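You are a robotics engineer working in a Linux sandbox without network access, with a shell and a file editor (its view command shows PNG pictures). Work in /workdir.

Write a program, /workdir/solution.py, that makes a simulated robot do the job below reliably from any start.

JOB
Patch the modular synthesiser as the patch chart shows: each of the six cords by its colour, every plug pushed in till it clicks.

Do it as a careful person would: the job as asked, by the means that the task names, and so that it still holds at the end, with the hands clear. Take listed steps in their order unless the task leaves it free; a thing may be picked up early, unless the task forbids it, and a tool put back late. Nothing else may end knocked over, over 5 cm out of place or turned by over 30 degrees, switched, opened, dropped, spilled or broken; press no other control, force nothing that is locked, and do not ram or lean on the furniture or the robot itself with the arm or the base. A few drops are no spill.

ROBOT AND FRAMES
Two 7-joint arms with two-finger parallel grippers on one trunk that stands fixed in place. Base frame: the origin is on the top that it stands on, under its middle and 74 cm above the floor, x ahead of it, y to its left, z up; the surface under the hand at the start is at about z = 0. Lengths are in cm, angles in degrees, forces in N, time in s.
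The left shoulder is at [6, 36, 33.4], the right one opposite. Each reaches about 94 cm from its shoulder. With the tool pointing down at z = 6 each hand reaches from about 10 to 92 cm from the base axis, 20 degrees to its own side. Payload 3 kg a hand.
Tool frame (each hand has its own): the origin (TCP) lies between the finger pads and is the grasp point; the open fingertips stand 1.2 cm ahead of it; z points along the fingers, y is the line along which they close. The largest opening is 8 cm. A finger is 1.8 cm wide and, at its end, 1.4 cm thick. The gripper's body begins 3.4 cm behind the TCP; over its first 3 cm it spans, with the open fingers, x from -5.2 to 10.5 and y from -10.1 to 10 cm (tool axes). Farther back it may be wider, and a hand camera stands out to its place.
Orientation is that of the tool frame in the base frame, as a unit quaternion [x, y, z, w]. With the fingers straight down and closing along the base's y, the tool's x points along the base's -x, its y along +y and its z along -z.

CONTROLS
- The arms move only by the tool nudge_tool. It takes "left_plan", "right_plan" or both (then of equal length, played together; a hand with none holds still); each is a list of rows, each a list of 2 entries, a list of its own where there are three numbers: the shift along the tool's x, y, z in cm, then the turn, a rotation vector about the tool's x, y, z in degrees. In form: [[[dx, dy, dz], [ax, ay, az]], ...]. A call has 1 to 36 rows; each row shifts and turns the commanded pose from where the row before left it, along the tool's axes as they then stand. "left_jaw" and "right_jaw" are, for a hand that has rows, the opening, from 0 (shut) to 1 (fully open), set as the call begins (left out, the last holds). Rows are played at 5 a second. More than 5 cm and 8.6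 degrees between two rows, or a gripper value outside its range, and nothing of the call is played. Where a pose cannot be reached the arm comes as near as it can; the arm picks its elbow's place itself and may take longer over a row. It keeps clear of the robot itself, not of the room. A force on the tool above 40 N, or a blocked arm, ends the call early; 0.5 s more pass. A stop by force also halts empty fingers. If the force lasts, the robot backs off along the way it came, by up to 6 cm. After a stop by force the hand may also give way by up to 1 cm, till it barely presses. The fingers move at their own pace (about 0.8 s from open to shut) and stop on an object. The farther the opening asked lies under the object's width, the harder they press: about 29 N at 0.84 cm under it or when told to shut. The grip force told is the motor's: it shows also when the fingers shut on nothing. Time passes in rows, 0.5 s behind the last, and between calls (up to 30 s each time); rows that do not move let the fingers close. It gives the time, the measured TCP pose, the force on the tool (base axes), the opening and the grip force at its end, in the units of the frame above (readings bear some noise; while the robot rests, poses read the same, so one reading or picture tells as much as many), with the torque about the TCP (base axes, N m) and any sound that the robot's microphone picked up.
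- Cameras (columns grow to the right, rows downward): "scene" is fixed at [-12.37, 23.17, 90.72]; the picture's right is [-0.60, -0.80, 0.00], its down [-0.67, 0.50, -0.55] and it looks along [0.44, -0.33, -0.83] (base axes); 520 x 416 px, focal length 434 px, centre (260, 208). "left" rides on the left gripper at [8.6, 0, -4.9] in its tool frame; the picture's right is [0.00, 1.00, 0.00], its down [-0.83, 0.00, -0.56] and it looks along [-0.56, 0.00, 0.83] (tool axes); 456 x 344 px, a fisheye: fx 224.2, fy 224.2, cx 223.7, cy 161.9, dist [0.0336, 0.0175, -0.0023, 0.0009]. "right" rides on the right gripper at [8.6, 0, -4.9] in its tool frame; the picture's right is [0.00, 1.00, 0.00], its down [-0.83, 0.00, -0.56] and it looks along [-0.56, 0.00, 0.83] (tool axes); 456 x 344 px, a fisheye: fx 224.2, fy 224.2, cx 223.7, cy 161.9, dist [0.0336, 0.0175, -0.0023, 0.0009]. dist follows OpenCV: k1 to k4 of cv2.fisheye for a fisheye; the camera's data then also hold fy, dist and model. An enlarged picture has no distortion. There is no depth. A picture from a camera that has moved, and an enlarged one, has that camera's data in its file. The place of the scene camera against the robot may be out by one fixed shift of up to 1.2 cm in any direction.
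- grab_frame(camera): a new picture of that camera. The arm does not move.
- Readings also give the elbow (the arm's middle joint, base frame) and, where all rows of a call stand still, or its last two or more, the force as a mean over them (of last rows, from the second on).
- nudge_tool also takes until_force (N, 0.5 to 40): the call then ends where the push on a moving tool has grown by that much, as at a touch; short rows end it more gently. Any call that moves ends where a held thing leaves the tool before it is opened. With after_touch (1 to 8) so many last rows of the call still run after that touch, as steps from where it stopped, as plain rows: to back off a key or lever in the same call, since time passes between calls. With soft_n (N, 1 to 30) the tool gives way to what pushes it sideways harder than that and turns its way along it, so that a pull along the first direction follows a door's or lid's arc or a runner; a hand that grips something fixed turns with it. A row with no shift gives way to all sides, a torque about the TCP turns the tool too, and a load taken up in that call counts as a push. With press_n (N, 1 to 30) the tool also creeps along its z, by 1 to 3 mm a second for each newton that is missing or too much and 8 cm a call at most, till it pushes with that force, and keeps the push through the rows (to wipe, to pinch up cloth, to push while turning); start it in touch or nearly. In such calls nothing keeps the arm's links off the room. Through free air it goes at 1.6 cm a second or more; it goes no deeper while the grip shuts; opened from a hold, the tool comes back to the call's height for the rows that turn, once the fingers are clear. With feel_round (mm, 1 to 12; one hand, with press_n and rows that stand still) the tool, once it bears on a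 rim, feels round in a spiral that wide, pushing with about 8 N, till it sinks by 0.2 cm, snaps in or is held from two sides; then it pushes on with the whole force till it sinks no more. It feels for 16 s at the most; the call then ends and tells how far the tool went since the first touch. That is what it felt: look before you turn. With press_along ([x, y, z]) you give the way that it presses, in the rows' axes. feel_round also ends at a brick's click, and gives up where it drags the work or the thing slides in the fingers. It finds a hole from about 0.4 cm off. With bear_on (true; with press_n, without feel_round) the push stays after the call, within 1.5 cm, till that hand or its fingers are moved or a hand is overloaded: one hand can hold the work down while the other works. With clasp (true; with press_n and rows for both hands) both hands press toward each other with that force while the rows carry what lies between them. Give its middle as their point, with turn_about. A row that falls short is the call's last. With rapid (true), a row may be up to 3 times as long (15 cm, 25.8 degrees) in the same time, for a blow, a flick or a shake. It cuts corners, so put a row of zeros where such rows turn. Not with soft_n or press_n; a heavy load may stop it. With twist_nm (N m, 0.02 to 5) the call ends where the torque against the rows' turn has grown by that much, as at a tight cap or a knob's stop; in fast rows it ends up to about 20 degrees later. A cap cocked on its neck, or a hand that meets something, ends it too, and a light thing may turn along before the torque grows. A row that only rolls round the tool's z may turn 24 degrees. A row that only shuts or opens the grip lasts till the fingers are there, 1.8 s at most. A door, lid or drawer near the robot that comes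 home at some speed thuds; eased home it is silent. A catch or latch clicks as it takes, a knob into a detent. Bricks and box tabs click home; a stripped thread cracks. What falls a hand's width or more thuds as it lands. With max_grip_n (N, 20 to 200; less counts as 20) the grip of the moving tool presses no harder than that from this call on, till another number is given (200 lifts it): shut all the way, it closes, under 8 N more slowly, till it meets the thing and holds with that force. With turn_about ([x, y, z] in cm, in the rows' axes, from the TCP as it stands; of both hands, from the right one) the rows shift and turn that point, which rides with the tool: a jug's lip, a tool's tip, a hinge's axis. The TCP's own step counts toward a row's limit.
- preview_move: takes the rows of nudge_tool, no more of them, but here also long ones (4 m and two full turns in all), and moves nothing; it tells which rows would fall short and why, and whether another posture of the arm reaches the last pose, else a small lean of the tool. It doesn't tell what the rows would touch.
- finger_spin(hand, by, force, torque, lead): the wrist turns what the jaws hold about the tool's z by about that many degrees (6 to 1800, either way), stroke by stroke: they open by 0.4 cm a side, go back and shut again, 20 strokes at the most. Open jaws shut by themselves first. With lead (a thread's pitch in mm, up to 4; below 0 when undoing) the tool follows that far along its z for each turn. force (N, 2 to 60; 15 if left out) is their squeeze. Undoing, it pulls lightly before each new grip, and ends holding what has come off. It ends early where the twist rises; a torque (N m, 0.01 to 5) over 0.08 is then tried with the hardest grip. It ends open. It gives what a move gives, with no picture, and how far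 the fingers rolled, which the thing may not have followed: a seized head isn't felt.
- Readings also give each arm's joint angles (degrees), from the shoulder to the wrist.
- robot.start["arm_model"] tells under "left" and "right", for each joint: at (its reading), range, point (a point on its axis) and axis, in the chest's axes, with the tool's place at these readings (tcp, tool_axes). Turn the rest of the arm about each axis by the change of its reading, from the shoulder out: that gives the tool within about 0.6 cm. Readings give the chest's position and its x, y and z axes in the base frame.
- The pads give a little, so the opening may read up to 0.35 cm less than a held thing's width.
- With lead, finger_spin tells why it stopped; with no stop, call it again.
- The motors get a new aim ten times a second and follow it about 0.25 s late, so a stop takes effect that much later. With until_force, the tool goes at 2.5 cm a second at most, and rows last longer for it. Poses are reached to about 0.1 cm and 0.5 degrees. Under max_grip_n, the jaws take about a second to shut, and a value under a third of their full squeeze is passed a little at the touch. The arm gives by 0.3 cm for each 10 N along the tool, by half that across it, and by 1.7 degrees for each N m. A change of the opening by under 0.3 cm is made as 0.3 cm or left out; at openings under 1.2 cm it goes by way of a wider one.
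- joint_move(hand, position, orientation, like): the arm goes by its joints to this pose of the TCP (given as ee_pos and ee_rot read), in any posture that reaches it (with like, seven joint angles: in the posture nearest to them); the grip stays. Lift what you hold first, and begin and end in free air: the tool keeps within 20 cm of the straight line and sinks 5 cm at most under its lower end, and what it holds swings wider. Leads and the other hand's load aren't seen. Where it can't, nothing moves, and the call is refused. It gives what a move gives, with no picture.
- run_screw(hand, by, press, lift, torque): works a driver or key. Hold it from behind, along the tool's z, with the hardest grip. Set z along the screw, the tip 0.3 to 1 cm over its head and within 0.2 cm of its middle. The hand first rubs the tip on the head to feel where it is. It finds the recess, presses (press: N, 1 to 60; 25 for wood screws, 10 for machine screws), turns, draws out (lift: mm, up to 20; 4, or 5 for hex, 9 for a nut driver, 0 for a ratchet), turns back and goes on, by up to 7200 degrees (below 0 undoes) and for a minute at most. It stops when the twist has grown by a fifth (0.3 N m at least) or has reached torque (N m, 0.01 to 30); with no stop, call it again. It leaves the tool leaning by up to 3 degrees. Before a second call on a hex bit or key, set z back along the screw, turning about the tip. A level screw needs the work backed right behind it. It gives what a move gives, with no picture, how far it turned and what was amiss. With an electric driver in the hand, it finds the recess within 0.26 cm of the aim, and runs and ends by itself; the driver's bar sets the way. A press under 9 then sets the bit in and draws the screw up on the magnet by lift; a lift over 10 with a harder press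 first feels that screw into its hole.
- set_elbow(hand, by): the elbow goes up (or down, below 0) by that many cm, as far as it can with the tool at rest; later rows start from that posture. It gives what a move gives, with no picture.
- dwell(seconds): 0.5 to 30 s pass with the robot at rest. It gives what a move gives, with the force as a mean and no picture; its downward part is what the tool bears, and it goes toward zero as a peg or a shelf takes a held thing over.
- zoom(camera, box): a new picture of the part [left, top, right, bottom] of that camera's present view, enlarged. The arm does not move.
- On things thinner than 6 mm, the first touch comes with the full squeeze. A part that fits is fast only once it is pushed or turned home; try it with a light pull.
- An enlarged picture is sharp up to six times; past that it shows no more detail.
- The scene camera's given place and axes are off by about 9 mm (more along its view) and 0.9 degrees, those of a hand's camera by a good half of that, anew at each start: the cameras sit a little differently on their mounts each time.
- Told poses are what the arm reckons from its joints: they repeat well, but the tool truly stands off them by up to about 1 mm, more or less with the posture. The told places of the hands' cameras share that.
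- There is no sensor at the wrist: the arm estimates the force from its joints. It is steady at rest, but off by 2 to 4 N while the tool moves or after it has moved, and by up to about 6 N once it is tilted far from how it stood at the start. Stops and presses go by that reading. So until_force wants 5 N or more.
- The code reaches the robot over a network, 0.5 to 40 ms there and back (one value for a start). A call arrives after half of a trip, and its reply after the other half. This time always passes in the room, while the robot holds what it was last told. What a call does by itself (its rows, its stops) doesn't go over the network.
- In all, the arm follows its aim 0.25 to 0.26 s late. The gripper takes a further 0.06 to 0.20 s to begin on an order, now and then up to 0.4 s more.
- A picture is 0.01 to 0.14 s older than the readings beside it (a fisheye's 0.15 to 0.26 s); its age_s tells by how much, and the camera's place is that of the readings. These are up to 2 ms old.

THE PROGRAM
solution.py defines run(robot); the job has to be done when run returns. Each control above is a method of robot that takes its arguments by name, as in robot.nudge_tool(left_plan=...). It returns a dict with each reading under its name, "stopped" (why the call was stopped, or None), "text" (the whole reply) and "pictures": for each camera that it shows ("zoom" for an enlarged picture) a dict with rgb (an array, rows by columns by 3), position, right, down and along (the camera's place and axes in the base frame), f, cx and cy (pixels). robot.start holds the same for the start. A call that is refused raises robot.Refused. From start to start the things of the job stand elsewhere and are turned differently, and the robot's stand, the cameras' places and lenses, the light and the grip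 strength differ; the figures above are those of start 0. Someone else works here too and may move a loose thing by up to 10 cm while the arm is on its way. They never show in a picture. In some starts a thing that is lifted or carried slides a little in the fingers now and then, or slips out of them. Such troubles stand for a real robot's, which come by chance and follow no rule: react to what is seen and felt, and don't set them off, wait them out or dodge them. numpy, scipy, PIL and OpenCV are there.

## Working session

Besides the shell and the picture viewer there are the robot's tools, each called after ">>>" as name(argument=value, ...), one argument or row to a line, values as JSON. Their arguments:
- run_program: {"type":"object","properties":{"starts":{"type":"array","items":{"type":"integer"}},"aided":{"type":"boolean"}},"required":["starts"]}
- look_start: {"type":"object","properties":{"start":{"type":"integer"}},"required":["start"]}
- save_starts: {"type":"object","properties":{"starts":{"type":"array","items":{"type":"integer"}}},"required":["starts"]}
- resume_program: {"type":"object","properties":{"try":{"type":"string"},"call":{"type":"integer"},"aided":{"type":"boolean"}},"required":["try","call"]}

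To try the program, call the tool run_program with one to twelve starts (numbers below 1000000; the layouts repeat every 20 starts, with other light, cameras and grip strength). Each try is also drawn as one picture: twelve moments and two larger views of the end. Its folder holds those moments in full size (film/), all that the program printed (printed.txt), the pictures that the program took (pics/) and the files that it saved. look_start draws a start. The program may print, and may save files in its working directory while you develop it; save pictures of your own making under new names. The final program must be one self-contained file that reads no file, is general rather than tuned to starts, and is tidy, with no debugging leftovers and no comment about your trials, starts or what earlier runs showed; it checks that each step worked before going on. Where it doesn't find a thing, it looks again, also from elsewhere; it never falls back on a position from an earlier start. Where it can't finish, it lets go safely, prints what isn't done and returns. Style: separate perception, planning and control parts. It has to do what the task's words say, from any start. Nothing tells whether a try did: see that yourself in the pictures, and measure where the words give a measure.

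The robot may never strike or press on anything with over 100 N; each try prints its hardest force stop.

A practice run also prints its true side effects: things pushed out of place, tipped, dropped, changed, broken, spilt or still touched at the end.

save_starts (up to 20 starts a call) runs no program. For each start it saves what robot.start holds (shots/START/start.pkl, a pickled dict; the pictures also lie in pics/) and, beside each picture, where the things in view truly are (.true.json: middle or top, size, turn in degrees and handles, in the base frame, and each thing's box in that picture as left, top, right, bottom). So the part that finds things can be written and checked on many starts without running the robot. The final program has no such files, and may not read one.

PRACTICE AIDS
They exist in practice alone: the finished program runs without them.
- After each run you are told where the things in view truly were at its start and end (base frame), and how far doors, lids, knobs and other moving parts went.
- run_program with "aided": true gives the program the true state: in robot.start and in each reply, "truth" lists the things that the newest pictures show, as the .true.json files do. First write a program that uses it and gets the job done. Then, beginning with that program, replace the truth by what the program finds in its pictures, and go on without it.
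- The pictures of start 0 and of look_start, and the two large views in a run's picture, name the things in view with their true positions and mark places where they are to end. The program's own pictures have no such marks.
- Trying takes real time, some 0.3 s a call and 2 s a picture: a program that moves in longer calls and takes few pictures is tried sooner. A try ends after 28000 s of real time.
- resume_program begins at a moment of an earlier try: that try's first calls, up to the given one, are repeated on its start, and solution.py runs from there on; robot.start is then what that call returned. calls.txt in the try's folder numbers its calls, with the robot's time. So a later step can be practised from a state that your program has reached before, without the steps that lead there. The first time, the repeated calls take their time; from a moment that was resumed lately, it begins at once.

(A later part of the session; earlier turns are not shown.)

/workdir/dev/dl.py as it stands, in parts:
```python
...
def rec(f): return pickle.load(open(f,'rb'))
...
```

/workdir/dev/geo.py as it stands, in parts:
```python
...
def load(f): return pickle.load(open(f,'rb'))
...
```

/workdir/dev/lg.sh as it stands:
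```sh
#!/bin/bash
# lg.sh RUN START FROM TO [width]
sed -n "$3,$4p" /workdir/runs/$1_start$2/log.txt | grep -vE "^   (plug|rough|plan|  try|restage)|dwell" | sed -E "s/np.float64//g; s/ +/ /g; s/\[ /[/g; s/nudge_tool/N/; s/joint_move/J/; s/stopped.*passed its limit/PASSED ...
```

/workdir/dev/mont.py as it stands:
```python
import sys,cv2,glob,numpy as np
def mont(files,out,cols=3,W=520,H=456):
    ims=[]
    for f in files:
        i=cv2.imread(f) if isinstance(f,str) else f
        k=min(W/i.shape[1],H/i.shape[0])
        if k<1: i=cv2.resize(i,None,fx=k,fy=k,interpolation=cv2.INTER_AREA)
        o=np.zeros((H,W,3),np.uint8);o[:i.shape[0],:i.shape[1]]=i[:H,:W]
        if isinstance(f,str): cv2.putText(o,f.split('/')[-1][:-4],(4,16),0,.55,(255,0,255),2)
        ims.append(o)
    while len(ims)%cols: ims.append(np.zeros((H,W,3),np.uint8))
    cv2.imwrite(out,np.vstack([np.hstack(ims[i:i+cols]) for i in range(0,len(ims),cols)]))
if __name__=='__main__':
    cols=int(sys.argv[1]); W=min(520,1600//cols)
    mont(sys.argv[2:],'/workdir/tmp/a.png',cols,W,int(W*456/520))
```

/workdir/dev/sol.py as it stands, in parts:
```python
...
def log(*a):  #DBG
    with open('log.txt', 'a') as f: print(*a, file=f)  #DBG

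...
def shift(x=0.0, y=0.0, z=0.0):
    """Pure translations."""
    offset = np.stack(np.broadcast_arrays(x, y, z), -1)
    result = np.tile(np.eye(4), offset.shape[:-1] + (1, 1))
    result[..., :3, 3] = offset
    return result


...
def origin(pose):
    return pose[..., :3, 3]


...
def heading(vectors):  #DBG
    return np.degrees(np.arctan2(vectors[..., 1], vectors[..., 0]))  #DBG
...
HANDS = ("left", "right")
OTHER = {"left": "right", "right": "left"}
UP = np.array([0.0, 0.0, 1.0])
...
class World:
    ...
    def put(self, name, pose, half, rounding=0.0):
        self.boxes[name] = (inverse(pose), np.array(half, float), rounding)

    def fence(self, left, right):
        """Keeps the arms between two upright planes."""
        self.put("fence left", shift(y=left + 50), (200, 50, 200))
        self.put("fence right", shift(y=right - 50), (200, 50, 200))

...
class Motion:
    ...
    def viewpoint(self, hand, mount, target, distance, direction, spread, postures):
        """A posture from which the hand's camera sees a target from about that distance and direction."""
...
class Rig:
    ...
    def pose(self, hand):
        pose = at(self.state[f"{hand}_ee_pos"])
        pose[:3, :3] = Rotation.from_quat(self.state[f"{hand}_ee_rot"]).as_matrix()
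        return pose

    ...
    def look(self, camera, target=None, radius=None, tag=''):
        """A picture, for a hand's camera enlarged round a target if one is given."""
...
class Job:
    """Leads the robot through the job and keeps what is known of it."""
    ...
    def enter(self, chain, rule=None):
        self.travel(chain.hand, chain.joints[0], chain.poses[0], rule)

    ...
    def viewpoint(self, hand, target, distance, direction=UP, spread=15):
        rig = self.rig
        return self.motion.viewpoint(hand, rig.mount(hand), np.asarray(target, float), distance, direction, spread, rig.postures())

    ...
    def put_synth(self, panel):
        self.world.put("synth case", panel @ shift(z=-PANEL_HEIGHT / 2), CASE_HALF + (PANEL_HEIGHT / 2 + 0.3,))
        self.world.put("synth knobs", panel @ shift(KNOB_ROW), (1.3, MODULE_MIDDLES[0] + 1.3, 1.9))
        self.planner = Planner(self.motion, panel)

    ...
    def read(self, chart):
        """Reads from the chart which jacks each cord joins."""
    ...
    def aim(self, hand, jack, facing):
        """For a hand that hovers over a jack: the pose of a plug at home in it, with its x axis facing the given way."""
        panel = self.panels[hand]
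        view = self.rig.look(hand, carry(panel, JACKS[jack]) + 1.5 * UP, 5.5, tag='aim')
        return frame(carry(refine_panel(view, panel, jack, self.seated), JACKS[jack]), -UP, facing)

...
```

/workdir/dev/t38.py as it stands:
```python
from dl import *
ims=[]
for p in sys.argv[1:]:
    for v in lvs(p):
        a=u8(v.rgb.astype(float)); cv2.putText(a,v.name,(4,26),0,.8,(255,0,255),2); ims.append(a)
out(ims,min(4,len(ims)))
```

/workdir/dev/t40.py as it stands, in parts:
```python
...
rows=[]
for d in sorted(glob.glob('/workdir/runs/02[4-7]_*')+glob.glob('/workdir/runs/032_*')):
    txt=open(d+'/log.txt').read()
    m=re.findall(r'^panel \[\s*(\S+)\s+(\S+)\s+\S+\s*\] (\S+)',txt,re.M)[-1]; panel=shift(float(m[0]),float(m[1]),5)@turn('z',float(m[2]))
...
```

View /workdir/tmp/a.png

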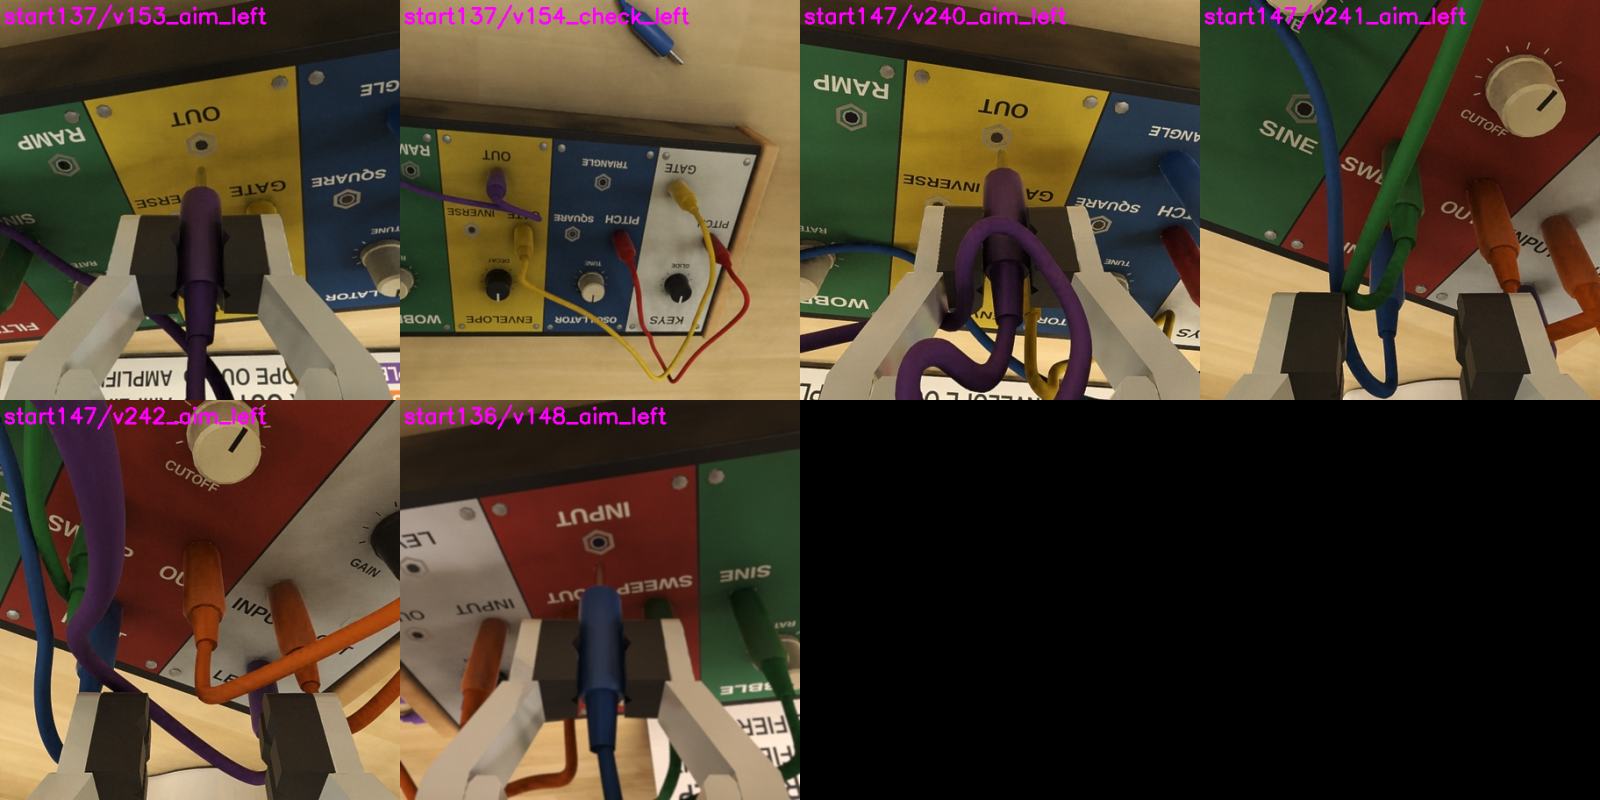

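View /workdir/tmp/b.png

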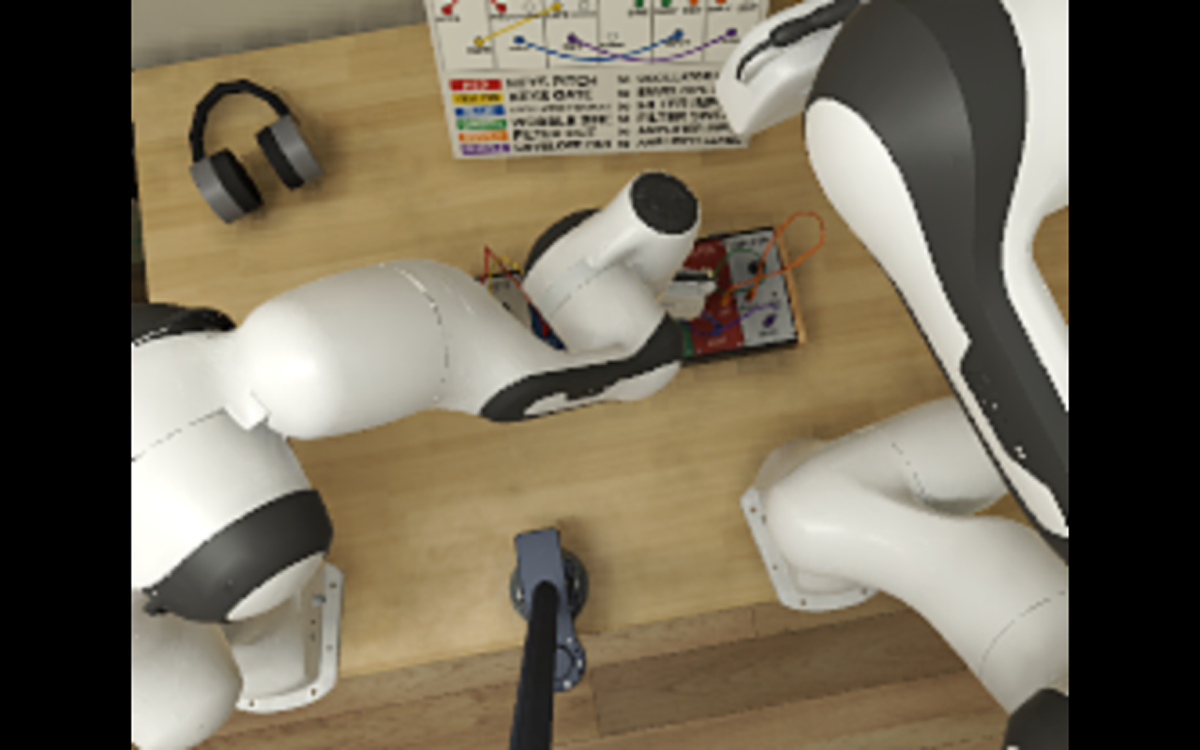

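```bash
cd /workdir/dev; cat > t42.py <<'E'
from dl import *
import re,collections
tot=collections.Counter(); 
for d in sorted(glob.glob('/workdir/runs/02[4-7]_*')+glob.glob('/workdir/runs/03[2-9]_*')):
    if len(sys.argv)>1 and d.split('/')[-1][:3] not in sys.argv[1:]: continue
    L=open(d+'/log.txt').read().split('\n'); aim=None; n=collections.Counter()
    for i,l in enumerate(L):
        m=re.search(r'shot (\S+aim\S+)',l)
        if m: aim=m.group(1)
        m=re.search(r'RESULT (\w+) (\w+ \w+) (\w+) True',l)
        if m:
            c,j,h=m.groups(); n[c]+=1; k=(j,'2nd' if n[c]>1 else '1st'); tot[k]+=1
            if 'TUG' in L[i+2]:
                r=rec(d+'/'+aim+'.pkl'); t=0
                while any('TUG' in x for x in L[i+2+t:i+6+t]): t+=1
                cnt=sum('TUG' in x for x in L[i:i+4+t]); pop=any('pop' in x for x in L[i:i+12+t])
                print(d[14:],aim[:4],k,h,'x-heading',heading(r['tools'][h][:3,0]).round(),re.sub(' +',' ',L[i+2][7:]),cnt,'POP' if pop else '')
print(sorted(tot.items()))
E
python3 t42.py
```

```text
024_start62 v133 ('OSCILLATOR TRIANGLE', '2nd') right x-heading -150.0 right [28.63 23.17 12.33] [ 0.2 0. -3.1] 0 0 1 
024_start66 v233 ('AMPLIFIER INPUT', '2nd') left x-heading 140.0 left [ 32.23 -22.29 13.53] [ 1.3 1.9 -4.6] 0 0 1 POP
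024_start67 v225 ('FILTER OUT', '2nd') left x-heading 120.0 left [ 32.22 -18.8 10.48] [-2. -2.1 -0.5] 0 0 1 
024_start67 v238 ('AMPLIFIER INPUT', '2nd') left x-heading 140.0 left [ 32.25 -22.22 11.84] [-0.1 1.1 0. ] 0 0 1 
024_start71 v144 ('ENVELOPE GATE', '2nd') left x-heading -160.0 left [32.26 -6.9 10.06] [1.7 0.3 0.2] 0 0 1 
024_start74 v222 ('KEYS GATE', '2nd') right x-heading -120.0 right [28.5 28.05 14.69] [ 1.3 0.3 -3.6] 0 0 2 POP
025_start81 v170 ('AMPLIFIER LEVEL', '2nd') left x-heading 50.0 left [ 23.62 -33.95 21.42] [ 0.5 -0.2 0.2] 0 0 1 POP
027_start122 v137 ('OSCILLATOR TRIANGLE', '2nd') right x-heading -170.0 right [28.4 23.12 18.54] [-1.4 -0.6 -8.5] 0 0 1 
027_start127 v089 ('AMPLIFIER INPUT', '2nd') left x-heading 120.0 left [ 32.31 -22.29 13.59] [ 0.4 2.3 -6.1] 0 0 3 
032_start136 v148 ('FILTER INPUT', '2nd') left x-heading 170.0 left [ 28.63 -27.19 13.83] [-1.3 0.1 -2.3] 0 0 3 
032_start137 v153 ('ENVELOPE OUT', '2nd') left x-heading 170.0 left [ 28.42 -13.41 12.63] [-2.7 -1.2 -5.5] 0 0 5 
032_start147 v240 ('ENVELOPE OUT', '2nd') left x-heading -170.0 left [28.37 -3.48 15.17] [ 1. -1.6 -4.6] 0 0 5 
[(('AMPLIFIER INPUT', '1st'), 42), (('AMPLIFIER INPUT', '2nd'), 19), (('AMPLIFIER LEVEL', '1st'), 57), (('AMPLIFIER LEVEL', '2nd'), 4), (('ENVELOPE GATE', '1st'), 1), (('ENVELOPE GATE', '2nd'), 59), (('ENVELOPE OUT', '1st'), 2), (('ENVELOPE OUT', '2nd'), 59), (('FILTER INPUT', '1st'), 9), (('FILTER INPUT', '2nd'), 51), (('FILTER OUT', '1st'), 17), (('FILTER OUT', '2nd'), 46), (('FILTER SWEEP', '1st'), 50), (('FILTER SWEEP', '2nd'), 17), (('KEYS GATE', '1st'), 59), (('KEYS GATE', '2nd'), 8), (('KEYS PITCH', '1st'), 37), (('KEYS PITCH', '2nd'), 24), (('OSCILLATOR PITCH', '1st'), 23), (('OSCILLATOR PITCH', '2nd'), 42), (('OSCILLATOR TRIANGLE', '1st'), 51), (('OSCILLATOR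 TRIANGLE', '2nd'), 10), (('WOBBLE SINE', '1st'), 9), (('WOBBLE SINE', '2nd'), 52)]
```

```bash
cd /workdir; sed -n 1,135p dev/src/30_plan.py; sed -n 119,162p dev/src/10_base.py | grep -vE "^$" | grep -E "CORD_LENGTH|LOOP|BARREL|PIN_|SLEEVE|CASE|FENCE"
```

```text
# ======================================================================================
# Planning
# ======================================================================================


def hand_spheres(opening):
    """Spheres (x, y, z, radius) that cover the gripper, in the tool frame; the camera comes last."""
    fingers = [(0, side * (opening / 2 + out), z, radius) for side in (-1, 1)
               for out, z, radius in ((0.65, 0.25, 0.95), (1.0, -1.2, 1.1), (1.5, -2.6, 1.3))]
    palm = [(0, y, -5.5, 2.4) for y in np.linspace(-8.4, 8.4, 7)] + [(0, y, -8.0, 3.4) for y in (-7, -3.5, 0, 3.5, 7)]
    flange = [(0, 0, z, 5.2) for z in (-13, -18, -23)]
    return np.array(fingers + palm + flange + [(-3.5, 0, -7.3, 2.6), (5.0, 0, -8.0, 1.8), (8.6, 0, -5.2, 2.5)])


HAND_SPHERES = len(hand_spheres(0))
GRIPPER, UPPER_ARM = np.arange(HAND_SPHERES), HAND_SPHERES + np.arange(3)
WRIST, HOUSING = HAND_SPHERES + np.arange(6, 9), HAND_SPHERES + np.arange(9, 11)
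BELOW_ELBOW = np.r_[GRIPPER, HAND_SPHERES + np.arange(3, 9)]
PARKED = {"left": np.array([-15.0, -45, 0, 115, 0, 105, 0]), "right": np.array([15.0, -45, 0, 115, 0, 105, 0])}
SWIVELS = ((0, 0.0), (80, 1.0), (-80, 1.0))
FENCE_AHEAD, FENCE_ASIDE, FENCE_LEAST = 76.0, 64.0, 51.0
AIM_ABOVE = 12.0
LOOP_HEIGHT = 10.5


class Arm:
    """Kinematics and bulk of one arm."""

    def __init__(self, model, chest, rng):
        self.rest = np.array(model["at"])
        self.low, self.high = np.array(model["range"]).T
        self.points = np.array(model["point"]) + chest
        self.axes = unit(np.array(model["axis"], float))
        self.cross = np.array([np.cross(np.eye(3), axis) for axis in self.axes])
        self.tool = frame(np.array(model["tcp"]) + chest, model["tool_axes"][2], model["tool_axes"][0])
        self.shoulder, upper, elbow, wrist = self.points[1:5]
        crook = wrist + self.axes[4] * ((elbow - wrist) @ self.axes[4])
        self.bulk = [(2, self.shoulder + t * (upper - self.shoulder), 8.5) for t in (0.1, 0.45, 0.8)]
        self.bulk += [(3, elbow, 9.0), (3, crook, 7.5)]
        self.bulk += [(4, crook + t * (wrist - crook), r) for t, r in ((0.25, 7), (0.5, 7.5), (0.75, 9), (1, 9))]
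        self.bulk += [(0, self.shoulder + side * self.axes[1], 9.5) for side in (-11, 11)]
        self.stock = rng.uniform([-130, -65, -90, 30, -125, -10, -195], [130, 65, 90, 165, 125, 160, 105], (40000, 7))
        self.stock[:, [2, 4]] *= rng.uniform(0.2, 1, (len(self.stock), 1))
        self.index = cKDTree(self.features(self.forward(self.stock)[0]))

    @staticmethod
    def features(poses):
        return np.concatenate([origin(poses) / 18, poses[:, :3, 2], 0.6 * poses[:, :3, 0]], 1)

    def forward(self, joints):
        """Tool poses, and the motion of each link since the model's posture."""
        angles = np.radians(joints - self.rest)[..., None, None]
        steps = np.tile(np.eye(4), (len(joints), 7, 1, 1))
        steps[..., :3, :3] += np.sin(angles) * self.cross + (1 - np.cos(angles)) * (self.cross @ self.cross)
        steps[..., :3, 3] = self.points - (steps[..., :3, :3] @ self.points[..., None])[..., 0]
        for k in range(1, 7):
            steps[:, k] = steps[:, k - 1] @ steps[:, k]
        return steps[:, 6] @ self.tool, steps

    def seeds(self, poses, count):
        """Stock postures whose tool stands near each pose."""
        return self.stock[self.index.query(self.features(poses), count)[1]]

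    def solve(self, poses, joints, rounds, swivel=0.0):
        """Damped inverse kinematics that shuns the limits and tends to a swivel of the elbow; tells which poses are reached."""
        for left in range(rounds, -1, -1):
            tool, links = self.forward(joints)
            twist = np.radians(rotation_vector(poses[:, :3, :3] @ np.swapaxes(tool[:, :3, :3], 1, 2)))
            error = np.concatenate([(origin(poses) - origin(tool)) / 30, twist], 1)
            if not left:
                return joints, length(error) < 0.004
            axes = (links[..., :3, :3] @ self.axes[..., None])[..., 0]
            points = (links[..., :3, :3] @ self.points[..., None])[..., 0] + origin(links)
            across = np.concatenate([np.cross(axes, origin(tool)[:, None] - points) / 30, axes], 2)
            jacobian = np.swapaxes(across, 1, 2)
            wish = np.maximum(self.low + 25 - joints, 0) - np.maximum(joints - self.high + 25, 0)
            wish[:, 2] += 0.1 * (swivel - joints[:, 2])
            wish = np.radians(wish)[..., None] * (left > 3)
            step = wish + across @ np.linalg.solve(jacobian @ across + 1e-3 * np.eye(6), error[..., None] - jacobian @ wish)
            step = np.degrees(step[..., 0])
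            step /= np.maximum(1, np.abs(step).max(1, keepdims=True) / 25)
            joints = np.clip(joints + step, self.low, self.high)

    def margin(self, joints):
        return (np.minimum(joints - self.low, self.high - joints) * [1, 1, 1, 1.5, 1, 1, 1]).min(-1)

    def spheres(self, joints, opening):
        """Centres and radii of spheres round the gripper, the links from the shoulder out, and the shoulder's housing."""
        tool, links = self.forward(joints)
        hand = hand_spheres(opening)
        bulk = np.stack([carry(links[:, link], centre) for link, centre, _ in self.bulk], 1)
        return np.concatenate([carry(tool, hand[:, :3]), bulk], 1), np.r_[hand[:, 3], [r for *_, r in self.bulk]]


class World:
    """What the arms must not touch, as named boxes with rounded edges."""

    def __init__(self, arms):
        self.boxes = {}
        self.put("table", shift(30, 0, -50), (200, 200, 50))
        self.put("post", shift(z=60), (0, 0, 60), 6.5)
        self.put("post clamp", shift(z=6), (2, 0, 3), 5.5)
        for hand, arm in arms.items():
            x, y, z = arm.shoulder
            self.put(f"{hand} foot", shift(x - 4, y), (4, 0, 6), 9)
            self.put(f"{hand} column", shift(x, y, z / 2), (0, 0, z / 2), 10)
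        self.put("fence ahead", shift(x=FENCE_AHEAD + 50), (50, 200, 200))

    def put(self, name, pose, half, rounding=0.0):
        self.boxes[name] = (inverse(pose), np.array(half, float), rounding)

    def fence(self, left, right):
        """Keeps the arms between two upright planes."""
        self.put("fence left", shift(y=left + 50), (200, 50, 200))
        self.put("fence right", shift(y=right - 50), (200, 50, 200))

    def drop(self, prefix):
        self.boxes = {name: box for name, box in self.boxes.items() if not name.startswith(prefix)}

    def distance(self, points, without=()):
        """Signed distance from each point to the nearest box whose name starts with none of `without`."""
        flat = np.ascontiguousarray(points.reshape(-1, 3).T)
        least = np.full(flat.shape[1], np.inf)
        for name, (back, half, rounding) in self.boxes.items():
            if not name.startswith(tuple(without)):
                over = np.abs(back[:3, :3] @ flat + back[:3, 3:]) - half[:, None]
                outside = np.sqrt((np.maximum(over, 0) ** 2).sum(0))
                least = np.minimum(least, outside + np.minimum(over.max(0), 0) - rounding)
        return least.reshape(points.shape[:-1])


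def sphere_gaps(first, second):
    """Gaps between all pairs of two batches of spheres."""
CASE_HALF = (8.3, 21.9)
PIN_LENGTH, PIN_RADIUS = 1.4, 0.175
BARREL_LENGTH, BARREL_RADIUS = 2.7, 0.6
SLEEVE_LENGTH, SLEEVE_RADII = 1.1, (0.36, 0.26)
CORD_LENGTH, CORD_RADIUS = 33.0, 0.175
```

```bash
cd /workdir; cat dev/x3.py; cat dev/build.sh; cat dev/ed.py; for p in "032_start137 1633.7" "032_start147 3222.8" "032_start136 1646.0"; do set -- $p; grep -B1 -A1 " $2 s" runs/$1/calls.txt; echo; done; grep "RESULT orange AMPLIFIER INPUT" runs/027_start127/log.txt; grep "RESULT blue OSCILLATOR TRI" runs/027_start122/log.txt; head -3 runs/032_start137/calls.txt; ls runs | tail -20 | tr '\n' ' '
```

```text
def run(robot):
    if "arm_model" not in robot.start: robot.start["arm_model"] = pickle.load(open('/workdir/shots/6/start.pkl', 'rb'))["arm_model"]
    job = Job(robot); rig = job.rig
    job.world.fence(55, -60); job.put_synth(shift(33.5, -7, 5)); job.world.put("chart", shift(68, 0), (10, 25, 31))
    p = rig.pose("left"); down = lifted(p, 3.0)
    log('widest', job.motion.widest(down))
    if p[2, 3] > 20:
        hangs_on_finger(rig.look("left", tag='own'), rig.pose("left"), rig.width("left"), 'green')
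        rig.go("left", shift(z=1) @ down, step=1.0, until_force=TUG, opening=0.5)
        rig.look("left", tag='low')
    else:
        rig.go("left", down, step=0.6, until_force=12)
    job.leave('green', 'left')
#!/bin/bash
# build.sh [final] : concatenates dev/src into solution.py
cd /workdir
if [ "$1" = final ]; then cat dev/src/*.py | grep -v '#DBG' | sed -E "s/, tag=('[^']*'|f'[^']*'|tag)//" > solution.py; else cat dev/src/*.py "$@" > solution.py; fi
python3 -m py_compile solution.py && cp solution.py dev/sol.py
B,S,P,C,T=['/workdir/dev/src/'+x for x in ('10_base.py','20_see.py','30_plan.py','40_ctrl.py','50_task.py')]
def sub(f,a,b,n=1):
    s=open(f).read(); assert a in s,(f,a); open(f,'w').write(s.replace(a,b) if n==0 else s.replace(a,b,n))
def cut(f,a,b,new):
    "replace from marker a up to (not including) marker b"
    s=open(f).read(); i=s.index(a); j=s.index(b,i+1) if b else len(s); open(f,'w').write(s[:i]+new+s[j:])
873 1632.2 s nudge_tool
874 1633.7 s nudge_tool
875 1636.3 s nudge_tool

1449 3221.3 s nudge_tool
1450 3222.8 s nudge_tool
1451 3226.4 s nudge_tool

839 1644.3 s nudge_tool
840 1646.0 s nudge_tool
841 1649.0 s nudge_tool

  RESULT orange AMPLIFIER INPUT left True 1218.8
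  RESULT blue OSCILLATOR TRIANGLE right True 1642.4
1 1.5 s nudge_tool
2 2.6 s nudge_tool
3 4.5 s joint_move
027_start128 027_start129 027_start130 027_start131 028_start126 029_start126 030_start126 031_start126 032_start132 032_start133 032_start134 032_start135 032_start136 032_start137 032_start138 032_start139 032_start141 032_start145 032_start146 032_start147 
```

```bash
cd /workdir; cat > dev/x4.py <<'E'


def setup(robot, y):
    if "arm_model" not in robot.start: robot.start["arm_model"] = pickle.load(open('/workdir/shots/6/start.pkl', 'rb'))["arm_model"]
    robot.start.setdefault("pictures", {})
    job = Job(robot); rig = job.rig
    job.world.fence(51, y - 62); job.put_synth(shift(33.5, y, 5)); job.world.put("chart", shift(68, 0), (16, 45, 31))
    return job, rig


def run(robot):
    job, rig = setup(robot, -17)
    hand = min(HANDS, key=lambda h: rig.pose(h)[2, 3]); other = OTHER[hand]
    p = origin(rig.pose(hand))
    rig.look(hand, tag='own')
    for d in ((0.6, -1, 0.35), (-0.5, -1, 0.3), (1, -0.3, 0.5)):
        chain = job.viewpoint(other, p + 3 * UP, 30, np.array(d), 15)
        log(d, chain.cost)
        if np.isfinite(chain.cost):
            job.enter(chain); rig.look(other, p + 3 * UP, 12, tag='side')
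E
dev/build.sh dev/x4.py
```

```text
(no output)
```

>>> resume_program(
  try="032_start137",
  call=875,
)

```text
start 137: the program ran to its end; ended at 1644 s after 11 calls; force stops 0; side effects: pc blue cord is still touched; picture: runs/033_start137/film.png
truly, at the start (base frame, cm): red patch cord middle [9.6, 16.7, 0.2]; red patch plug middle [9.6, 5.7, 0.6], turned -169.0 degrees; red patch plug middle [13.5, 6.4, 0.6], turned -170.0 degrees; yellow patch cord middle [24.4, 19.8, 0.2]; yellow patch plug middle [25.7, 8.9, 0.6], turned 17.0 degrees; yellow patch plug middle [29.5, 10.0, 0.6], turned 16.0 degrees; blue patch cord middle [39.0, 24.0, 0.2]; blue patch plug middle [41.8, 13.4, 0.6], turned -154.0 degrees; blue patch plug middle [45.4, 15.1, 0.6], turned 25.0 degrees; green patch cord middle [20.6, -51.5, 0.2]; green patch plug middle [17.2, -41.0, 0.6], turned 7.0 degrees; green patch plug middle [21.2, -40.5, 0.6], turned -172.0 degrees; orange patch cord middle [33.5, -59.2, 0.2]; orange patch plug middle [30.5, -48.6, 0.6], turned 5.0 degrees; orange patch plug middle [34.4, -48.2, 0.6], turned 5.0 degrees; purple patch cord middle [48.9, -49.7, 0.2]
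truly, at the end (base frame, cm): red patch cord middle [38.4, -0.4, 8.2]; red patch plug middle [32.3, 1.7, 6.2], turned 156.0 degrees; red patch plug middle [32.3, -5.1, 6.2], turned -158.0 degrees; yellow patch cord middle [35.2, -3.5, 12.4]; yellow patch plug middle [28.5, -1.7, 6.3], turned -150.0 degrees; yellow patch plug middle [32.3, -11.9, 6.2], turned -50.0 degrees; blue patch cord middle [30.2, -16.1, 15.5]; blue patch plug middle [28.5, -6.9, 6.2], turned -152.0 degrees; blue patch plug middle [28.5, -27.1, 6.2], turned 4.0 degrees; green patch cord middle [34.6, -29.1, 7.9]; green patch plug middle [32.3, -22.1, 6.3], turned -37.0 degrees; green patch plug middle [32.3, -25.5, 6.2], turned -68.0 degrees; orange patch cord middle [35.8, -36.0, 10.7]; orange patch plug middle [32.3, -28.9, 6.2], turned -2.0 degrees; orange patch plug middle [32.3, -32.3, 6.3], turned -18.0 degrees; purple patch cord middle [29.6, -23.1, 8.5]
```

```bash
cd /workdir/dev; python3 t38.py '033_start137/v*'
```

```text
(no output)
```

View /workdir/tmp/a.png

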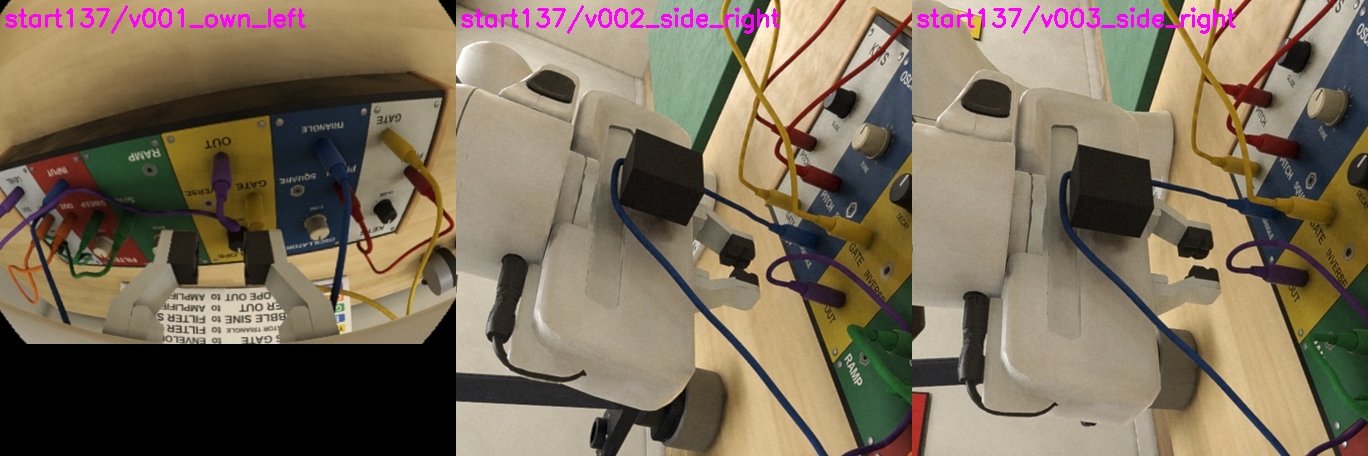

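```bash
cd /workdir; n=$(grep -n "RESULT orange AMPLIFIER INPUT" runs/032_start145/log.txt | cut -d: -f1); dev/lg.sh 032 145 $((n-22)) $((n+3)) 120; echo; n=$(grep -n "RESULT purple AMPLIFIER LEVEL" runs/032_start145/log.txt | cut -d: -f1); dev/lg.sh 032 145 $((n-1)) $((n+2)) 120;  n=$(grep -n "RESULT orange FILTER OUT" runs/032_start145/log.txt | cut -d: -f1); dev/lg.sh 032 145 $((n-55)) $((n-18)) 110 | grep -E "t=|PLAN"; dev/lg.sh 032 145 $((n-1)) $((n+2)) 120
```

```text
 t=613.7 N left p [32.44 -32.27 7.45] F [-1.1 0.9 -0.3] w 1.12 q [66 53 4 74 -3 56 0] stopped in row 7 (left hand): it s
 push False [-1.1 0.9 -0.3] [0.11 -0.02 0.31]
 t=615.7 N left p [32.43 -32.25 7.45] F [-0.2 -2.2 4.4] w 1.12 q [66 53 4 75 -3 55 0] 
 peck 0.31 [0.1 0. ] [-0.2 -2.2 4.4]
 t=617.4 N left p [32.43 -32.25 7.46] F [-0.5 -0.3 0.1] w 1.92 q [66 53 4 75 -3 55 0] 
 t=618.9 N left p [32.28 -32.14 9.42] F [-1.6 -1.7 -0.7] w 1.92 q [66 49 4 80 -3 51 1] 
 t=620.4 N left p [32.31 -32.13 9.42] F [-1.5 -1. -0.5] w 0.62 q [66 49 4 80 -3 51 1] 
 t=622.4 N left p [32.38 -32.31 9.43] F [-2.5 -0.7 14.1] w 0.62 q [66 49 3 80 -4 51 1] 
 t=624.3 N left p [32.38 -32.31 9.42] F [-2.4 -1. 20.3] w 0.62 q [66 49 3 80 -4 51 1] 
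 t=626.3 N left p [32.4 -32.21 9.26] F [-2.1 -1.2 23.7] w 0.62 q [66 49 3 80 -4 50 1] 
 t=628.2 N left p [32.42 -32.2 9.17] F [-1.6 -1.2 28.6] w 0.65 q [66 49 3 80 -4 50 1] ['heard: snap']
 push True [-1.6 -1.2 28.6] [0.1 -0.02 0.29]
 t=630.2 N left p [32.4 -32.1 9.3] F [-1.3 -4.1 6.6] w 0.65 q [66 49 4 80 -4 52 1] 
 t=631.9 N left p [32.38 -32.09 9.3 ] F [-1.2 -1.5 -0.5] w 1.86 q [66 49 4 80 -4 52 1] 
 t=633.3 N left p [32.37 -32.11 9.33] F [-1.1 -1.9 0.6] w 0.65 q [66 49 4 80 -4 52 1] 
 t=635.2 N left p [32.45 -32.23 9.32] F [-2.9 0.2 19. ] w 0.65 q [66 50 4 79 -4 52 1] 
 t=637.2 N left p [32.37 -32.09 9.33] F [-1.6 -2.9 3. ] w 0.65 q [66 49 4 80 -4 51 1] 
 t=638.9 N left p [32.37 -32.09 9.32] F [-1.6 -1. -1.6] w 1.86 q [66 49 4 80 -4 51 1] 
 t=639.7 N left p [32.28 -32.05 8.82] F [-1.8 -1.5 0.3] w 1.86 q [66 50 4 80 -4 51 1] 
 t=641.0 N left p [32.28 -32.05 8.83] F [-1.7 -1.3 0.7] w 1.08 q [66 50 4 80 -4 51 1] 
 GAUGE left False -0.07 1.08
 t=642.4 N left p [32.28 -32.06 8.72] F [-1.3 -1.3 1. ] w 1.89 q [66 50 4 80 -4 51 1] 
 RESULT orange AMPLIFIER INPUT left True 642.4
 t=649.8 N left p [32.25 -32.02 26.01] F [-3. -2.4 -0.3] w 1.89 q [65 37 5 76 -4 68 1] 
 t=652.0 J left p [52.75 -12.56 30. ] F [-0.9 -2.1 -0.1] w 1.89 q [44 23 3 92 -3 64 3] 
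 t=654.7 J left p [32.28 43.05 62.59] F [-0.6 -3.5 -1.1] w 1.89 q [-15 -45 0 115 0 105 0] 

 t=1636.8 N left p [28.61 -33.89 9. ] F [-2.4 -1.7 -2.3] w 1.95 q [70 50 3 78 -3 52 54] 
 RESULT purple AMPLIFIER LEVEL left True 1636.8
 t=1644.2 N left p [28.58 -33.92 25.92] F [-2.2 -1.7 -0.1] w 1.95 q [69 38 4 74 -3 69 54] 
 t=1646.6 J left p [48.39 -12.77 32.99] F [-0.2 -1.5 -0.7] w 1.95 q [48 17 2 97 -2 65 41] 
 t=670.4 N right p [32.33 -57.22 3.29] F [-0.4 -0.2 0.6] w 2.51 q [-34 14 -1 159 48 14 -149] 
 t=671.9 N right p [32.5 -57.07 1.39] F [0.7 0.4 1.3] w 2.51 q [-36 18 3 157 54 11 -155] 
 t=673.5 N right p [32.49 -57.07 1.39] F [0.8 0.5 1.3] w 1.08 q [-36 18 3 157 54 11 -155] 
 t=683.5 N right p [32.37 -51.91 24.09] F [1.4 -0.2 -0.7] w 1.08 q [-33 -36 -2 166 11 52 -110] 
 t=684.7 J right p [37.71 -41.37 22.26] F [1.7 -0.9 -1.1] w 1.08 q [-23 -18 -1 156 30 66 -123] 
 t=687.0 N left p [32.39 43.11 62.54] F [-2.7 -2.1 -0.3] w 4.5 q [-15 -45 0 115 0 105 0] 
 t=689.5 J left p [51.9 -15.22 51.5 ] F [-3.2 -1.5 -0.8] w 4.5 q [30 7 9 98 62 56 66] 
 t=691.2 J left p [38.81 -34.31 27.44] F [-1.9 -0.4 1.3] w 4.5 q [59 32 2 95 102 36 100] 
 t=695.2 N left p [38.82 -34.39 27.44] F [-4.1 -1.5 -1.2] w 4.5 q [62 32 -1 95 103 37 15] 
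 t=699.0 N left p [38.5 -35.97 23.44] F [-3.1 -1.9 2.6] w 4.5 q [61 37 1 91 106 36 53] 
 t=700.8 N left p [37.93 -38.56 22.51] F [-3.5 -1.5 0.5] w 4.5 q [62 42 2 86 106 34 54] 
 t=702.3 N left p [37.96 -38.63 22.52] F [-1.5 -1.8 -0.7] w 1.12 q [62 42 2 85 105 35 55] 
 t=703.7 N right p [37.68 -41.32 22.35] F [1.6 -0.9 -0.5] w 2.98 q [-23 -19 -1 156 30 66 -123] 
 t=705.4 N right p [38.01 -48.25 27.29] F [0.3 -0.5 -1.4] w 2.98 q [-27 -17 -7 146 23 77 -124] 
 t=707.2 N left p [37.99 -38.79 22.35] F [-3.7 -5.2 -0.3] w 1.12 q [59 42 6 85 104 32 96] 
 t=711.2 N left p [37.98 -38.79 22.37] F [-2.3 -1.4 -1.3] w 1.12 q [65 42 -2 85 107 36 13] 
 t=714.4 N left p [37.87 -38.7 22.36] F [-1.7 -3.6 -2.7] w 1.12 q [62 42 2 85 106 34 54] 
 t=716.7 J right p [41.65 -39.95 43.98] F [0.3 -0.1 -0.2] w 2.98 q [-7 -30 -5 131 9 89 -62] 
 t=718.9 J right p [32.33 -28.92 62.61] F [1.1 0.7 -0.3] w 2.98 q [14 -45 0 115 0 105 0] 
 t=722.8 J left p [32.4 -28.77 16.06] F [-1.8 -2.7 -0.5] w 1.12 q [67 37 1 91 -1 52 8] 
 t=723.5 N left p [32.37 -28.77 15.88] F [-2.6 -2. -0.1] w 1.12 q [67 37 1 90 -1 53 8] 
 t=724.5 N left p [32.29 -28.81 13.16] F [-1.8 -1.7 0.4] w 1.12 q [67 40 1 90 -2 50 10] 
 t=726.8 N left p [32.33 -28.81 9.41] F [-1.2 -1.9 2.3] w 1.12 q [67 44 1 89 -2 48 9] 
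 t=749.4 N left p [32.37 -28.74 9.02] F [-2.9 -1.1 -0.4] w 1.95 q [66 44 2 91 -2 46 9] 
 RESULT orange FILTER OUT left True 749.4
 t=756.7 N left p [32.39 -28.63 26.11] F [-2.1 -0.5 -0.8] w 1.95 q [65 30 4 87 -2 63 9] 
 t=759.6 J left p [48.16 39.39 56.34] F [-2.1 -2.4 -0.1] w 1.95 q [-5 -25 1 111 0 90 2] 
```

```bash
cd /workdir; grep -h GAUGE runs/032_*/log.txt | awk '{h=$4; k=(h<0.05)?"<.05":(h<0.12)?"<.12":(h<0.2)?"<.2":(h<0.28)?"<.28":">=.28"; c=($5>0.92)?"barrel":"no"; n[k" "c]++} END{for(k in n) print k, n[k]}' | sort; grep GAUGE runs/032_*/log.txt | awk '$5<0.12 || $5>0.3 || $6>0.92' | cut -c10-; sed -n 135,255p dev/src/30_plan.py | grep -n "def fits" -A22
```

```text
<.05 barrel 14
<.12 no 4
<.2 no 72
<.28 no 53
start132/log.txt:  GAUGE left False -0.14 1.06
start132/log.txt:  GAUGE left False -0.06 1.04
start133/log.txt:  GAUGE left False -0.11 1.02
start134/log.txt:  GAUGE right False -0.12 1.05
start134/log.txt:  GAUGE right False -0.07 1.05
start134/log.txt:  GAUGE right False -0.07 1.05
start135/log.txt:  GAUGE left False -0.13 1.06
start136/log.txt:  GAUGE left False -0.11 1.06
start136/log.txt:  GAUGE left False -0.08 1.06
start136/log.txt:  GAUGE left False -0.08 1.06
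start137/log.txt:  GAUGE left False 0.11 0.62
start137/log.txt:  GAUGE left False -0.08 1.03
start137/log.txt:  GAUGE left False -0.13 1.06
start137/log.txt:  GAUGE left False 0.11 0.62
start138/log.txt:  GAUGE left False -0.13 1.06
start145/log.txt:  GAUGE left False -0.07 1.08
start145/log.txt:  GAUGE left False 0.11 0.65
start145/log.txt:  GAUGE left False 0.11 0.65
43:    def fits(self, poses, opening, without=(), slack=0.0):
44-        """Whether there is room for the gripper at the poses."""
45-        spheres = hand_spheres(opening)
46-        return (self.world.distance(carry(poses, spheres[:, :3]), without) > spheres[:, 3] - slack).all(-1)
47-
48-    def widest(self, pose):
49-        """How wide there is room to open the gripper at a pose."""
50-        return next((opening for opening in (7.0, 5.5, 4.0) if self.fits(pose, opening, ("table",), -0.3)), PICK_OPENING)
51-
52-    def stage(self, hand, poses, opening, now=None, other=None, without=(), tries=3, swivel=0.0, wrist=None):
53-        """Postures for chains of poses, poses[step][choice], that follow one another on straight lines.
54-
55-        Returns joints[step][choice] and a cost for each choice, infinite where it can't be done.
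56-        `wrist` is an angle of the last joint from which it is not to turn so far that it winds up a cord.
57-        """
58-        arm, poses = self.arms[hand], np.stack(np.broadcast_arrays(*poses))
59-        steps, count = poses.shape[:2]
60-        best, costs = np.zeros((steps, count, 7)), np.full(count, np.inf)
61-        free = np.flatnonzero(self.fits(poses, opening, without).all(0))
62-        if not len(free):
63-            return best, costs
64-        joints = arm.seeds(poses[0, free], tries + 1)
65-        if now is not None:
```

```bash
cd /workdir; dev/lg.sh 032 147 222 312 128 | grep -vE "known|shot|POSTURE|TUG" | sed -E 's/q \[[^]]*\]//; s/stopped in row/STOP/' | cut -c1-100; cd dev; python3 t38.py '032_start147/v03[1-8]*'
```

```text
 t=321.3 J right p [45.45 -10.74 15.97] F [0.5 -1.2 -1. ] w 1.08  
 t=328.2 N right p [50.28 -9.02 5.27] F [1.6 -0.8 -0.8] w 1.08  
 t=330.3 N right p [50.36 -8.9 1.73] F [0.4 0.5 4.6] w 1.08  
 t=332.9 N right p [50.3 -8.9 1.82] F [-0.5 -0.5 -0.6] w 7.04  
 t=343.2 N right p [50.25 -9.12 25.72] F [-0.3 0.2 -2.4] w 7.04  
 hooked? [0. 0.] 7.04
 t=346.9 J right p [47.74 -3.29 32.76] F [-0.1 1.1 -2.1] w 7.04  
RESTAGE green 348.0
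 t=352.3 J right p [32.38 -28.97 62.62] F [-0.8 -0.8 0.5] w 7.04  
 t=355.2 J left p [48.39 -8.28 15.99] F [1.9 1.7 1.6] w 1.95  
 t=356.4 N left p [48.45 -8.23 8.3 ] F [-0.6 0.4 1.6] w 1.95  
 t=359.1 N left p [47.69 -7.85 4.9 ] F [-0.4 1.7 1.6] w 3.44  
 fit [-0.02 -0.13 0.21 -2.75 -18.25 0. 0. 0. ] good 0.7 138 sd [0.03 0.01 0.01 0.27 0.71]
 pick green left [46.59 -5.71 0.58] pitch -18.2 rise 0.4 share 0.7 vs planned [0.39 0.11 -0.02] 
 t=362.0 N left p [47.46 -7.46 3.7 ] F [-0.4 1.5 2.4] w 3.44  
 t=363.6 N left p [47. -7.08 1.92] F [1.1 0.9 2.7] w 3.44  
 t=369.5 N left p [47. -7.08 1.91] F [1.1 0.7 2.8] w 1.19  
 t=379.1 N left p [43.96 -8.9 23.89] F [-0.5 1.2 0.4] w 1.19  
 t=383.1 J left p [42.09 -25.29 15.99] F [0.3 1.7 2.2] w 1.19  
 t=387.4 N left p [47.53 -31.13 15.51] F [-5. 4.4 -0.1] w 1.2  STOP 10 (left hand): the for
MISHAP The green cord the left hand fell short (STOP 10 (left hand): the force on the tool changed b
 t=388.5 N right p [32.4 -28.96 62.61] F [-0.2 -1.3 0.2] w 7.04  
 t=392.3 N left p [42.18 -25.44 15.72] F [1.8 0.4 0.4] w 1.19  
 t=394.5 N left p [42.14 -25.45 19.96] F [-0.1 0.9 0.7] w 1.19  
 t=396.7 J left p [43.61 -23.63 16.02] F [-0.1 0.6 1.2] w 1.19  
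 t=400.4 N left p [48.86 -28.01 15.57] F [-4.4 5. -0.5] w 1.19  STOP 9 (left hand): the for
MISHAP Getting clear the left hand fell short (STOP 9 (left hand): the force on the tool changed by 
 t=401.6 N right p [32.39 -28.96 62.61] F [-0.2 -1.2 0.2] w 7.04  
 t=404.8 N left p [43.64 -23.8 15.63] F [1.7 -0.9 2.5] w 1.19  
 t=407.1 N left p [43.62 -23.8 20.06] F [0.9 0.2 0.2] w 1.19  
 t=409.1 J left p [43.63 -23.53 16.02] F [1.2 -0.5 1.7] w 1.19  
 t=413.1 N left p [49.71 -27.77 15.73] F [-3.1 3.2 -0.8] w 1.19  STOP 9 (left hand): the for
MISHAP Getting clear the left hand fell short (STOP 9 (left hand): the force on the tool changed by 
 t=418.7 N left p [49.84 -27.74 3.27] F [-1.5 1. 1.9] w 1.19  
 t=420.5 N left p [49.87 -27.77 3.28] F [-0.5 1.6 3. ] w 7.01  
 t=421.6 N left p [49.87 -27.77 3.28] F [-0.3 1.5 3. ] w 7.01  
 t=424.9 N left p [48.08 -27.09 10.03] F [1.2 0.8 0.9] w 7.01  
 t=430.5 N left p [47.45 -27.08 21.17] F [-4.4 2.4 -1.6] w 7.01  STOP 13 (left hand): the fo
 t=432.3 N left p [46.86 -27.02 22.37] F [-5.1 3.2 -2.6] w 7.01  STOP 3 (left hand): the for
 t=436.4 N left p [40.76 -24.74 20.63] F [0.4 1.4 1.9] w 7.01  
 t=441.1 N left p [44.36 -25.94 25.28] F [-1.6 1.2 -2.9] w 7.01  STOP 11 (left hand): the f
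 t=445.6 N left p [41.59 -33.44 23.13] F [-1.4 3.7 -3.3] w 7.07  
 t=447.2 N left p [41.27 -33.24 24.03] F [-2.4 4.4 -3.2] w 7.07  STOP 3 (left hand): the fo
 t=455.0 N left p [46.71 -18.21 22.43] F [-0.4 0.6 1.7] w 7.01  
 t=456.9 N left p [46.28 -18.35 24.51] F [-2.8 1. -0.9] w 6.99  STOP 4 (left hand): the fo
 t=461.1 N left p [48.19 -24.12 22.13] F [-2.8 1.6 -2.6] w 7.01  STOP 11 (left hand): the f
 t=462.9 N left p [47.66 -24.16 23.39] F [-5.3 2. -3.7] w 7.01  STOP 3 (left hand): the for
MISHAP Getting clear a cord holds the left hand back 462.9
 t=464.0 N left p [47.66 -24.16 23.39] F [-5.3 2. -3.7] w 7.01  
 t=465.1 N right p [32.4 -28.96 62.61] F [-0.2 -0.8 -0.3] w 7.04  
 t=466.4 J left p [39.95 -24.22 30.53] F [-11.4 6. -26.6] w 7.07  
MISHAP Looking for the cord the left arm was stopped (None) 466.4
 t=468.4 J right p [44.78 -41.4 36.86] F [0.6 -0.2 -0.6] w 7.04  
 t=469.3 J right p [45.9 -40.99 32.63] F [-1.1 0.8 0. ] w 7.04  
 t=472.3 J left p [40.14 -18.48 30.29] F [-8.1 -0.7 -13.3] w 6.99  PASSED at 56 N 
MISHAP Looking for the cord the left arm was PASSED at 56 N 
 t=474.2 J right p [29.07 -41.35 37.02] F [0.9 0.4 -0.6] w 7.04  ['stops so far: 1, the hardest at 5
 t=475.3 J right p [24.5 -37.53 32.57] F [2.4 0. 0.6] w 7.04  ['stops so far: 1, the hardest at 56 N
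 t=478.4 J right p [34.67 -50.36 32.44] F [1.7 0.9 -0.5] w 7.04  ['stops so far: 1, the hardest at 
 t=485.8 J left p [17.22 -5.43 33.54] F [1.1 1.7 3.5] w 7.01  ['stops so far: 1, the hardest at 56 N
```

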